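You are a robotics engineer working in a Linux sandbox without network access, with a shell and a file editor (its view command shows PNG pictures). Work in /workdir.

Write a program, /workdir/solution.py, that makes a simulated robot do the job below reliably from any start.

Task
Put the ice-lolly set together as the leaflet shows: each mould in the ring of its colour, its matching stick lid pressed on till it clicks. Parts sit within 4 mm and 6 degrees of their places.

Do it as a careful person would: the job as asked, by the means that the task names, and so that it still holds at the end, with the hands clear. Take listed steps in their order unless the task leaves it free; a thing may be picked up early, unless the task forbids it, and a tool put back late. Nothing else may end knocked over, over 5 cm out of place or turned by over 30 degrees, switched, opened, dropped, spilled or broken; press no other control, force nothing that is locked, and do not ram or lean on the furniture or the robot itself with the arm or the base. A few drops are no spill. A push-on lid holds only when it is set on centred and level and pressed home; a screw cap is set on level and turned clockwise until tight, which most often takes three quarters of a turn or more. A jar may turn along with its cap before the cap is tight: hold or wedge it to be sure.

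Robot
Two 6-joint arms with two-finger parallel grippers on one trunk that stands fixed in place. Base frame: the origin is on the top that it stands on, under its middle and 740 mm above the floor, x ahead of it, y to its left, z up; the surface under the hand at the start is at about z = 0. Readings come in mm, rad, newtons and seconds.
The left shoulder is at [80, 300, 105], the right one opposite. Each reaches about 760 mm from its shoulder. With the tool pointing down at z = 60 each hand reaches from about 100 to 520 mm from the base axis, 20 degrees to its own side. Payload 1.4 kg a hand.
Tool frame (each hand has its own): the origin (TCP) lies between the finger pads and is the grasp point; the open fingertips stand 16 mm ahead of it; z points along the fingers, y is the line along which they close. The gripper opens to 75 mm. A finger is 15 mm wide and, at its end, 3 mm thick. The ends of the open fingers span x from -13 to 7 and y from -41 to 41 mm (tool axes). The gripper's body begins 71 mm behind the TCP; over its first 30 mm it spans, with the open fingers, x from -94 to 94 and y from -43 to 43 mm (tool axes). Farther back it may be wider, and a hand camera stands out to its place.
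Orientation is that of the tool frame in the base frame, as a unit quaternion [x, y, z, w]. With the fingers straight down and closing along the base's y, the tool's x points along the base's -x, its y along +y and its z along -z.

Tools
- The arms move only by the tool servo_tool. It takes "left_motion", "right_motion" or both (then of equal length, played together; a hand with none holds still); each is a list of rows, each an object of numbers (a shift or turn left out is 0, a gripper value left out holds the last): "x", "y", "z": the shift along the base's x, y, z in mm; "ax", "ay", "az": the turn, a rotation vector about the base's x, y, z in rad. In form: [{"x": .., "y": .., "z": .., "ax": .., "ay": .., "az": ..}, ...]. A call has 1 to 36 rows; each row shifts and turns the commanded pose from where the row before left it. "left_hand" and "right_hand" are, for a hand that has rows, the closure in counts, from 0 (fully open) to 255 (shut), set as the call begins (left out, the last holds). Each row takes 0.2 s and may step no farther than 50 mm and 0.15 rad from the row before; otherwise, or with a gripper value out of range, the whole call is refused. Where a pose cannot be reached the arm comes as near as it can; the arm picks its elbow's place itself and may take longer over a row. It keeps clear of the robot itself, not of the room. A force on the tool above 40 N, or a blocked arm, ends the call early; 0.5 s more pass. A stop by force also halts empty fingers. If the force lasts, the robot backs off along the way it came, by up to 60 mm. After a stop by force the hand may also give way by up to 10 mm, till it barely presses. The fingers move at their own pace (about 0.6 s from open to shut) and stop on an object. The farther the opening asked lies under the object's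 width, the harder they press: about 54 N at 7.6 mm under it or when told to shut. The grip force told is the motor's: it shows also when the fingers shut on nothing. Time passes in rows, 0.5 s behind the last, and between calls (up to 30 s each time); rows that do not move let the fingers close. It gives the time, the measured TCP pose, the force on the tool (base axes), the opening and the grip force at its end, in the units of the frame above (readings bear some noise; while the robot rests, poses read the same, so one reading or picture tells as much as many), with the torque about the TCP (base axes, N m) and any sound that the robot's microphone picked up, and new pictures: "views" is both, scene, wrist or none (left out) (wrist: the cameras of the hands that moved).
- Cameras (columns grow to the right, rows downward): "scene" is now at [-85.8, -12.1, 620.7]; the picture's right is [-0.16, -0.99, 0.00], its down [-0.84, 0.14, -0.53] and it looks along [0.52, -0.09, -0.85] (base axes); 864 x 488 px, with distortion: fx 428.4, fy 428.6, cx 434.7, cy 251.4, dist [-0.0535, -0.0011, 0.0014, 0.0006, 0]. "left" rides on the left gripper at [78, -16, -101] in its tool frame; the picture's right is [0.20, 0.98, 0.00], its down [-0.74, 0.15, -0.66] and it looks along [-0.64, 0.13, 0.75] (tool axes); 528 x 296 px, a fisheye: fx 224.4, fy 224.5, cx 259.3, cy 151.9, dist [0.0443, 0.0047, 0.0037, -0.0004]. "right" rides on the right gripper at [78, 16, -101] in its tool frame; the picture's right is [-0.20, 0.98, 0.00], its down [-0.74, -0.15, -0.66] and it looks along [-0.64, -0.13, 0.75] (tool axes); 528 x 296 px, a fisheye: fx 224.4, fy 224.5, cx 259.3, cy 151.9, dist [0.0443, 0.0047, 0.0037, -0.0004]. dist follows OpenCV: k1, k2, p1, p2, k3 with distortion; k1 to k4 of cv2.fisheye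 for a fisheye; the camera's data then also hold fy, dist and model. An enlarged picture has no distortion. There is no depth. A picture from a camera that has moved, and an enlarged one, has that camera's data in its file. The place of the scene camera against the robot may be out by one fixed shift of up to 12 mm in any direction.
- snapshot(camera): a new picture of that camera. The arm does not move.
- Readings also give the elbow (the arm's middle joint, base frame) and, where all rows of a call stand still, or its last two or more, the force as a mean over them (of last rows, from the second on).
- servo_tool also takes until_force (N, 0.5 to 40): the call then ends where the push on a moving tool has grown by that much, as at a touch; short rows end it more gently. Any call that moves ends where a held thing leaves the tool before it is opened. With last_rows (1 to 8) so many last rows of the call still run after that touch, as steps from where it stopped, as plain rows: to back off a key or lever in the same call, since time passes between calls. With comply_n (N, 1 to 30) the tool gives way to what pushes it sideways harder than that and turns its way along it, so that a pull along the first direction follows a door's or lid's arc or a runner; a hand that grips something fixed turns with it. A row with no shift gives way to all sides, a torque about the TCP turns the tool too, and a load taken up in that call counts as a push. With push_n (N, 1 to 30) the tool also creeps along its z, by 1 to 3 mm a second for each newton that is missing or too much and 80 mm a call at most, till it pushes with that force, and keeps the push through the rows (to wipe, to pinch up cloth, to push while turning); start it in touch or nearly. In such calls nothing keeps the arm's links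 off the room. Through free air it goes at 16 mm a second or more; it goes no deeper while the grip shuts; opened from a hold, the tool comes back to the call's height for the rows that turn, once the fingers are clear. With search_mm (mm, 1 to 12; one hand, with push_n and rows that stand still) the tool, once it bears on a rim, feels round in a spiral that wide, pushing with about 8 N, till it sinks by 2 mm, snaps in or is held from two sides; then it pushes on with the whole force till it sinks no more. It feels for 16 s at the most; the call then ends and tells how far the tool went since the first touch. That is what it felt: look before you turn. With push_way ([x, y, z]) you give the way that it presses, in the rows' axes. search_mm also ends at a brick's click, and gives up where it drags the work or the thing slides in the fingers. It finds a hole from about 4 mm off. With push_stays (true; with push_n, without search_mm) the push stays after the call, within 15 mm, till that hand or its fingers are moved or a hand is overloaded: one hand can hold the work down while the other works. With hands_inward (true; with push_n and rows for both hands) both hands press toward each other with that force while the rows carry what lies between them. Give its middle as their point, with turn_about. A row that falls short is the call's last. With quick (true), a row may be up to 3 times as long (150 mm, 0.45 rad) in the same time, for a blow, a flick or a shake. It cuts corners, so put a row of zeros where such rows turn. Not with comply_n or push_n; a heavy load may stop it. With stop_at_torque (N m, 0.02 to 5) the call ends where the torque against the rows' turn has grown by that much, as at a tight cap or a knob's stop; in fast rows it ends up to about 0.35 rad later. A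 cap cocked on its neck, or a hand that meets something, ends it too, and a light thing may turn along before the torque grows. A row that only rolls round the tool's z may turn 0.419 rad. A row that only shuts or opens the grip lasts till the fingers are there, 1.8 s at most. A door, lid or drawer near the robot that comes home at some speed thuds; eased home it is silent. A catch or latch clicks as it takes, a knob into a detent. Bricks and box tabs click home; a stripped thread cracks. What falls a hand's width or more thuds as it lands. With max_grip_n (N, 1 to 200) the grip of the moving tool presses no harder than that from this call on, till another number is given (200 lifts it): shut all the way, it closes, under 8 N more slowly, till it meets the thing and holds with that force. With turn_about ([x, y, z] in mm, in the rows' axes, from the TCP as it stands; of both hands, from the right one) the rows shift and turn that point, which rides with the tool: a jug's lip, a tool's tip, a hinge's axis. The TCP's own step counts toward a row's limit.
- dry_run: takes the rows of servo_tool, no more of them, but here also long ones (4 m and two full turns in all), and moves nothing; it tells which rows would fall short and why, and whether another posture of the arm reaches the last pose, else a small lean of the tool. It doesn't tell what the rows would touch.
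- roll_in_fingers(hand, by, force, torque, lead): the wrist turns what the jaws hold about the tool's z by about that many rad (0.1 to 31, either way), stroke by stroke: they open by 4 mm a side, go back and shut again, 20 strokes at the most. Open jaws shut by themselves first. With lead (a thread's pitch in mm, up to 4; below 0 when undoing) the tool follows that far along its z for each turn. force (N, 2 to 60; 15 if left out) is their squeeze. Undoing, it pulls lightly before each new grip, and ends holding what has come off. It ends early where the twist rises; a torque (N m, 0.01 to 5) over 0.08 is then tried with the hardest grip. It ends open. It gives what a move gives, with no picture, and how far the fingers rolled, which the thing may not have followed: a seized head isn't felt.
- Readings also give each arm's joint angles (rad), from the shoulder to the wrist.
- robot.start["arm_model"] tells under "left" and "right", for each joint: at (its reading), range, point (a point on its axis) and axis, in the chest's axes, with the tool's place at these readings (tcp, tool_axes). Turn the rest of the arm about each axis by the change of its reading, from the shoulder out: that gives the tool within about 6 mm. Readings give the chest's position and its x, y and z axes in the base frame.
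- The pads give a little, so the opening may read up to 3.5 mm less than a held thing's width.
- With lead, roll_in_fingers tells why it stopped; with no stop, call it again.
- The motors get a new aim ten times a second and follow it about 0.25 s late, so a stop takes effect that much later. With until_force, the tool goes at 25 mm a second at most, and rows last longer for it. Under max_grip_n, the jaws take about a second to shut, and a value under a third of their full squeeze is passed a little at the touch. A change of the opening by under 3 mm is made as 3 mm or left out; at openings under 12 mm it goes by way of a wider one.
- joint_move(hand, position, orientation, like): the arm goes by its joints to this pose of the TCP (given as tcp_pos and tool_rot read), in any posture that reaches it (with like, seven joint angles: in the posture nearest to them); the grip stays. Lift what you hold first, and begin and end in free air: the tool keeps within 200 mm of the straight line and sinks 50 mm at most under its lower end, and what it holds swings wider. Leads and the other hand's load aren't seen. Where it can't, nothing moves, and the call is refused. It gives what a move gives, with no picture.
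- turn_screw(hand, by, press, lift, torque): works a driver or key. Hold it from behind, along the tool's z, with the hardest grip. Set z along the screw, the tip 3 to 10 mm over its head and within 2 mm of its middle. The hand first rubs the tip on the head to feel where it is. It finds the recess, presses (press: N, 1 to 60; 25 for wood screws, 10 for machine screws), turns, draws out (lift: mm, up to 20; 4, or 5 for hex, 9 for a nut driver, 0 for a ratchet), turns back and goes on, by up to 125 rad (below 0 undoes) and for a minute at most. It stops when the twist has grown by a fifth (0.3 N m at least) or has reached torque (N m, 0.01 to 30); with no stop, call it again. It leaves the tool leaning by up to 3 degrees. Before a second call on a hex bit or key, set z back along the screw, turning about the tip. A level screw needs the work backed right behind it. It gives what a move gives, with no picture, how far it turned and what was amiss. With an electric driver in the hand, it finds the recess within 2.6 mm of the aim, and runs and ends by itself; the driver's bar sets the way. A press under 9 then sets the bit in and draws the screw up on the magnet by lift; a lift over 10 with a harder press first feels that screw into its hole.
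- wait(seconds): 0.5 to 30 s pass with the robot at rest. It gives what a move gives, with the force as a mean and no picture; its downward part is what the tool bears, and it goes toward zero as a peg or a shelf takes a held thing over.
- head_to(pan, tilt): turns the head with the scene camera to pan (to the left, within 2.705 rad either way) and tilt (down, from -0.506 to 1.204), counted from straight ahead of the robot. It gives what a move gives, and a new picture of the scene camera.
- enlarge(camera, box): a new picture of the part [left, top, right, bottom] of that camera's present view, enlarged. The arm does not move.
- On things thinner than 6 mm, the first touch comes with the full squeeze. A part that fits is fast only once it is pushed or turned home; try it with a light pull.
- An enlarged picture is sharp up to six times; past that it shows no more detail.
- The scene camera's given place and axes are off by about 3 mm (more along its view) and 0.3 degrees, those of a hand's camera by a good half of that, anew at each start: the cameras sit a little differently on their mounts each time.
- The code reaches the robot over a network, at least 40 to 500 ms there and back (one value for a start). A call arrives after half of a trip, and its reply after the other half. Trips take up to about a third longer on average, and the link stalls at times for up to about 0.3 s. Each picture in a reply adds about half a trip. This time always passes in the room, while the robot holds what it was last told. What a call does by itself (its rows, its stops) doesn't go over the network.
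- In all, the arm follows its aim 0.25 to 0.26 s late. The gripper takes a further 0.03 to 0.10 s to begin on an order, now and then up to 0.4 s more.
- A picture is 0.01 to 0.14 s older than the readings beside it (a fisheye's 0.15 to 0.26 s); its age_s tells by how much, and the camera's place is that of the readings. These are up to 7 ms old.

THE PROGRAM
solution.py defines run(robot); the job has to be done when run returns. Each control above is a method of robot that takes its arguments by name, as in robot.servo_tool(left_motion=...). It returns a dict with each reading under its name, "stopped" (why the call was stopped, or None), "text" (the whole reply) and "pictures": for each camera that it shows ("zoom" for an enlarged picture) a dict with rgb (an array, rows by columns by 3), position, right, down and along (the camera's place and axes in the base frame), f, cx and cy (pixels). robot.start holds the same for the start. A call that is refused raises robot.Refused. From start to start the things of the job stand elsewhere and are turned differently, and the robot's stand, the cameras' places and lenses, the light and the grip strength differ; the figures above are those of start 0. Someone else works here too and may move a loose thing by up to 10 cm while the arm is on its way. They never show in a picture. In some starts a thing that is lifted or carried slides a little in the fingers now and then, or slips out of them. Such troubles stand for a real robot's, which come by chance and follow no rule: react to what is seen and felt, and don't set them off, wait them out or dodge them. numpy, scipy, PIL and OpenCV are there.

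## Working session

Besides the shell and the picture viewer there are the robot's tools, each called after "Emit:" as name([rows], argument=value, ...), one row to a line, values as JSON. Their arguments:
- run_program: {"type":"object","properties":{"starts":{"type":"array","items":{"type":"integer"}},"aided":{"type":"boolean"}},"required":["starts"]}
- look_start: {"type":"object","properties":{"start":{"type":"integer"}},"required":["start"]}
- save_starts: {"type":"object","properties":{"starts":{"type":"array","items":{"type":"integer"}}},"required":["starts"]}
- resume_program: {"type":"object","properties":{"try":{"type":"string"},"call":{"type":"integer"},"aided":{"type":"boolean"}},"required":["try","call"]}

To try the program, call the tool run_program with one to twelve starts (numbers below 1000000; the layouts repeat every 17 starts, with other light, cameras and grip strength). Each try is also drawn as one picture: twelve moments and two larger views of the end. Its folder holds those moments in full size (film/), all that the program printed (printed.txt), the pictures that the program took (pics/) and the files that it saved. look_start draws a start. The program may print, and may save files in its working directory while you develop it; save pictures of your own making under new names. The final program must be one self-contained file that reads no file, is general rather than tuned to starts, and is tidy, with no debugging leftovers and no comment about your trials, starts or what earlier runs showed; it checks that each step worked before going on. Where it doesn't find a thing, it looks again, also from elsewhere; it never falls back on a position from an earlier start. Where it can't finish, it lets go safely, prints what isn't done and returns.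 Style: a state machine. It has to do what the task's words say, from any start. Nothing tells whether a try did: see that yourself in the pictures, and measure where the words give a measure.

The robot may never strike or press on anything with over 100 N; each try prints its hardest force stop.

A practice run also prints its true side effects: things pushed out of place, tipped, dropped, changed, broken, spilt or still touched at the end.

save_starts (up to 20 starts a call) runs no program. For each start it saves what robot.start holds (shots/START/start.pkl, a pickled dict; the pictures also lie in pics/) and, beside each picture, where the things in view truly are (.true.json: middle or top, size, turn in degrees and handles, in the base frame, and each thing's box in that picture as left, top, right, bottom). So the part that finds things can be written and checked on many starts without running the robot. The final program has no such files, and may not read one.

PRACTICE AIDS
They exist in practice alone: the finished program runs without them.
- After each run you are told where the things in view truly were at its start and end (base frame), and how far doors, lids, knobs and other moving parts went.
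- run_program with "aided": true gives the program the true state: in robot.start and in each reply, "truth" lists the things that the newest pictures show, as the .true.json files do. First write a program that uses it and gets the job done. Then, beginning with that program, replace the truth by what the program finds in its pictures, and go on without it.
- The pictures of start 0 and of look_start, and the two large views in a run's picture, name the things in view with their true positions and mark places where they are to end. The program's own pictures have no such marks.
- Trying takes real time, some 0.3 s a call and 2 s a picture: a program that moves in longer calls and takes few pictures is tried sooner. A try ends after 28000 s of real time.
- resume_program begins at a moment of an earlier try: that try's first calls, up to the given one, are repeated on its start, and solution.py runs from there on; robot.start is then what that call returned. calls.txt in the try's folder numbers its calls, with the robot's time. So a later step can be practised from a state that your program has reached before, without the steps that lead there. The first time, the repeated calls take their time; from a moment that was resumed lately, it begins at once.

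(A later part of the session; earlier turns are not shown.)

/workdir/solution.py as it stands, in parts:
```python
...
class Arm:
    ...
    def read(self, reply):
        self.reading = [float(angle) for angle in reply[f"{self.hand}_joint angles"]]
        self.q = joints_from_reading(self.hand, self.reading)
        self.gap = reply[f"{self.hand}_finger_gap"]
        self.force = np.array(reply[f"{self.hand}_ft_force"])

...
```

View /workdir/v/m248.png

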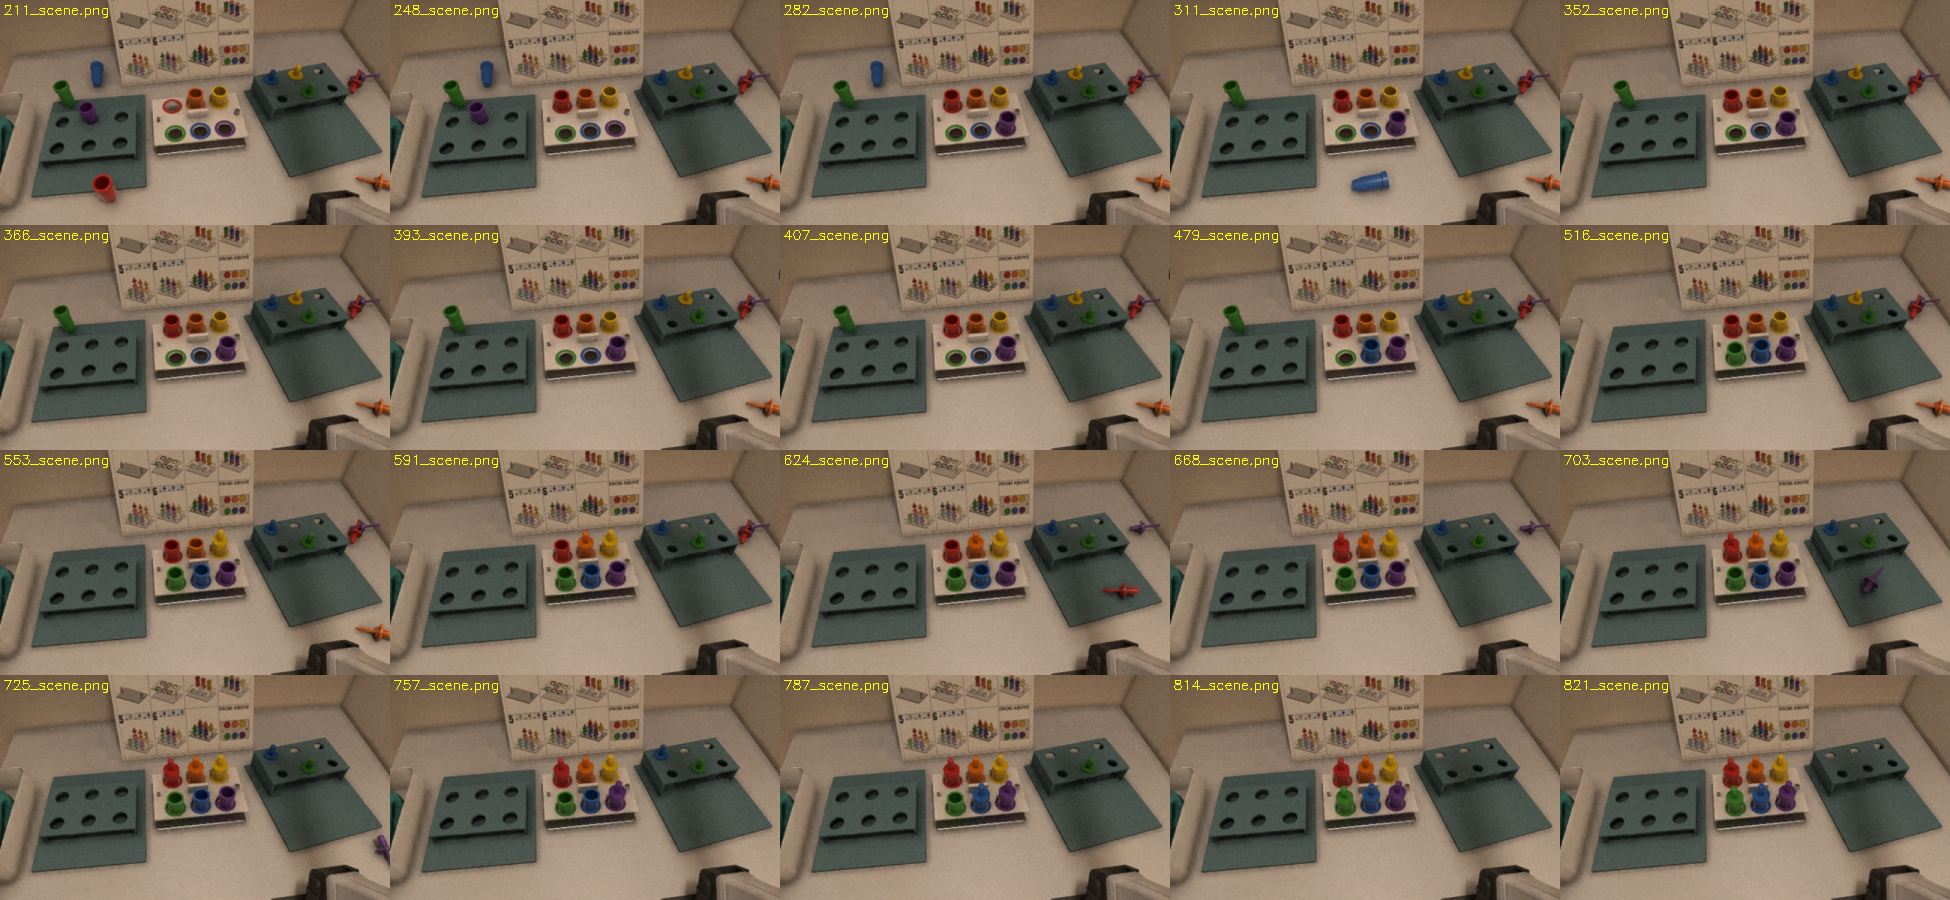

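```bash
cd /workdir && cmp solution.py keep/v7.py && python3 -c "import ast;ast.parse(open('solution.py').read());print('ok')" && wc -l solution.py && grep -nE "^(import|from) " solution.py && grep -nE "open\(|imread|imwrite|truth|TODO|debug|layout|print\(" solution.py
```

```text
ok
2658 solution.py
7:from copy import copy
8:from itertools import combinations, islice, product
10:import cv2
11:import numpy as np
12:from scipy.ndimage import minimum_filter1d
13:from scipy.optimize import least_squares
14:from scipy.sparse.csgraph import dijkstra
15:from scipy.spatial.transform import Rotation
1987:                print(f"{state.__name__}: {trouble}")
2652:            print(f"not done: the {Thing(kind, HERE, colour).name} is not in its place")
```

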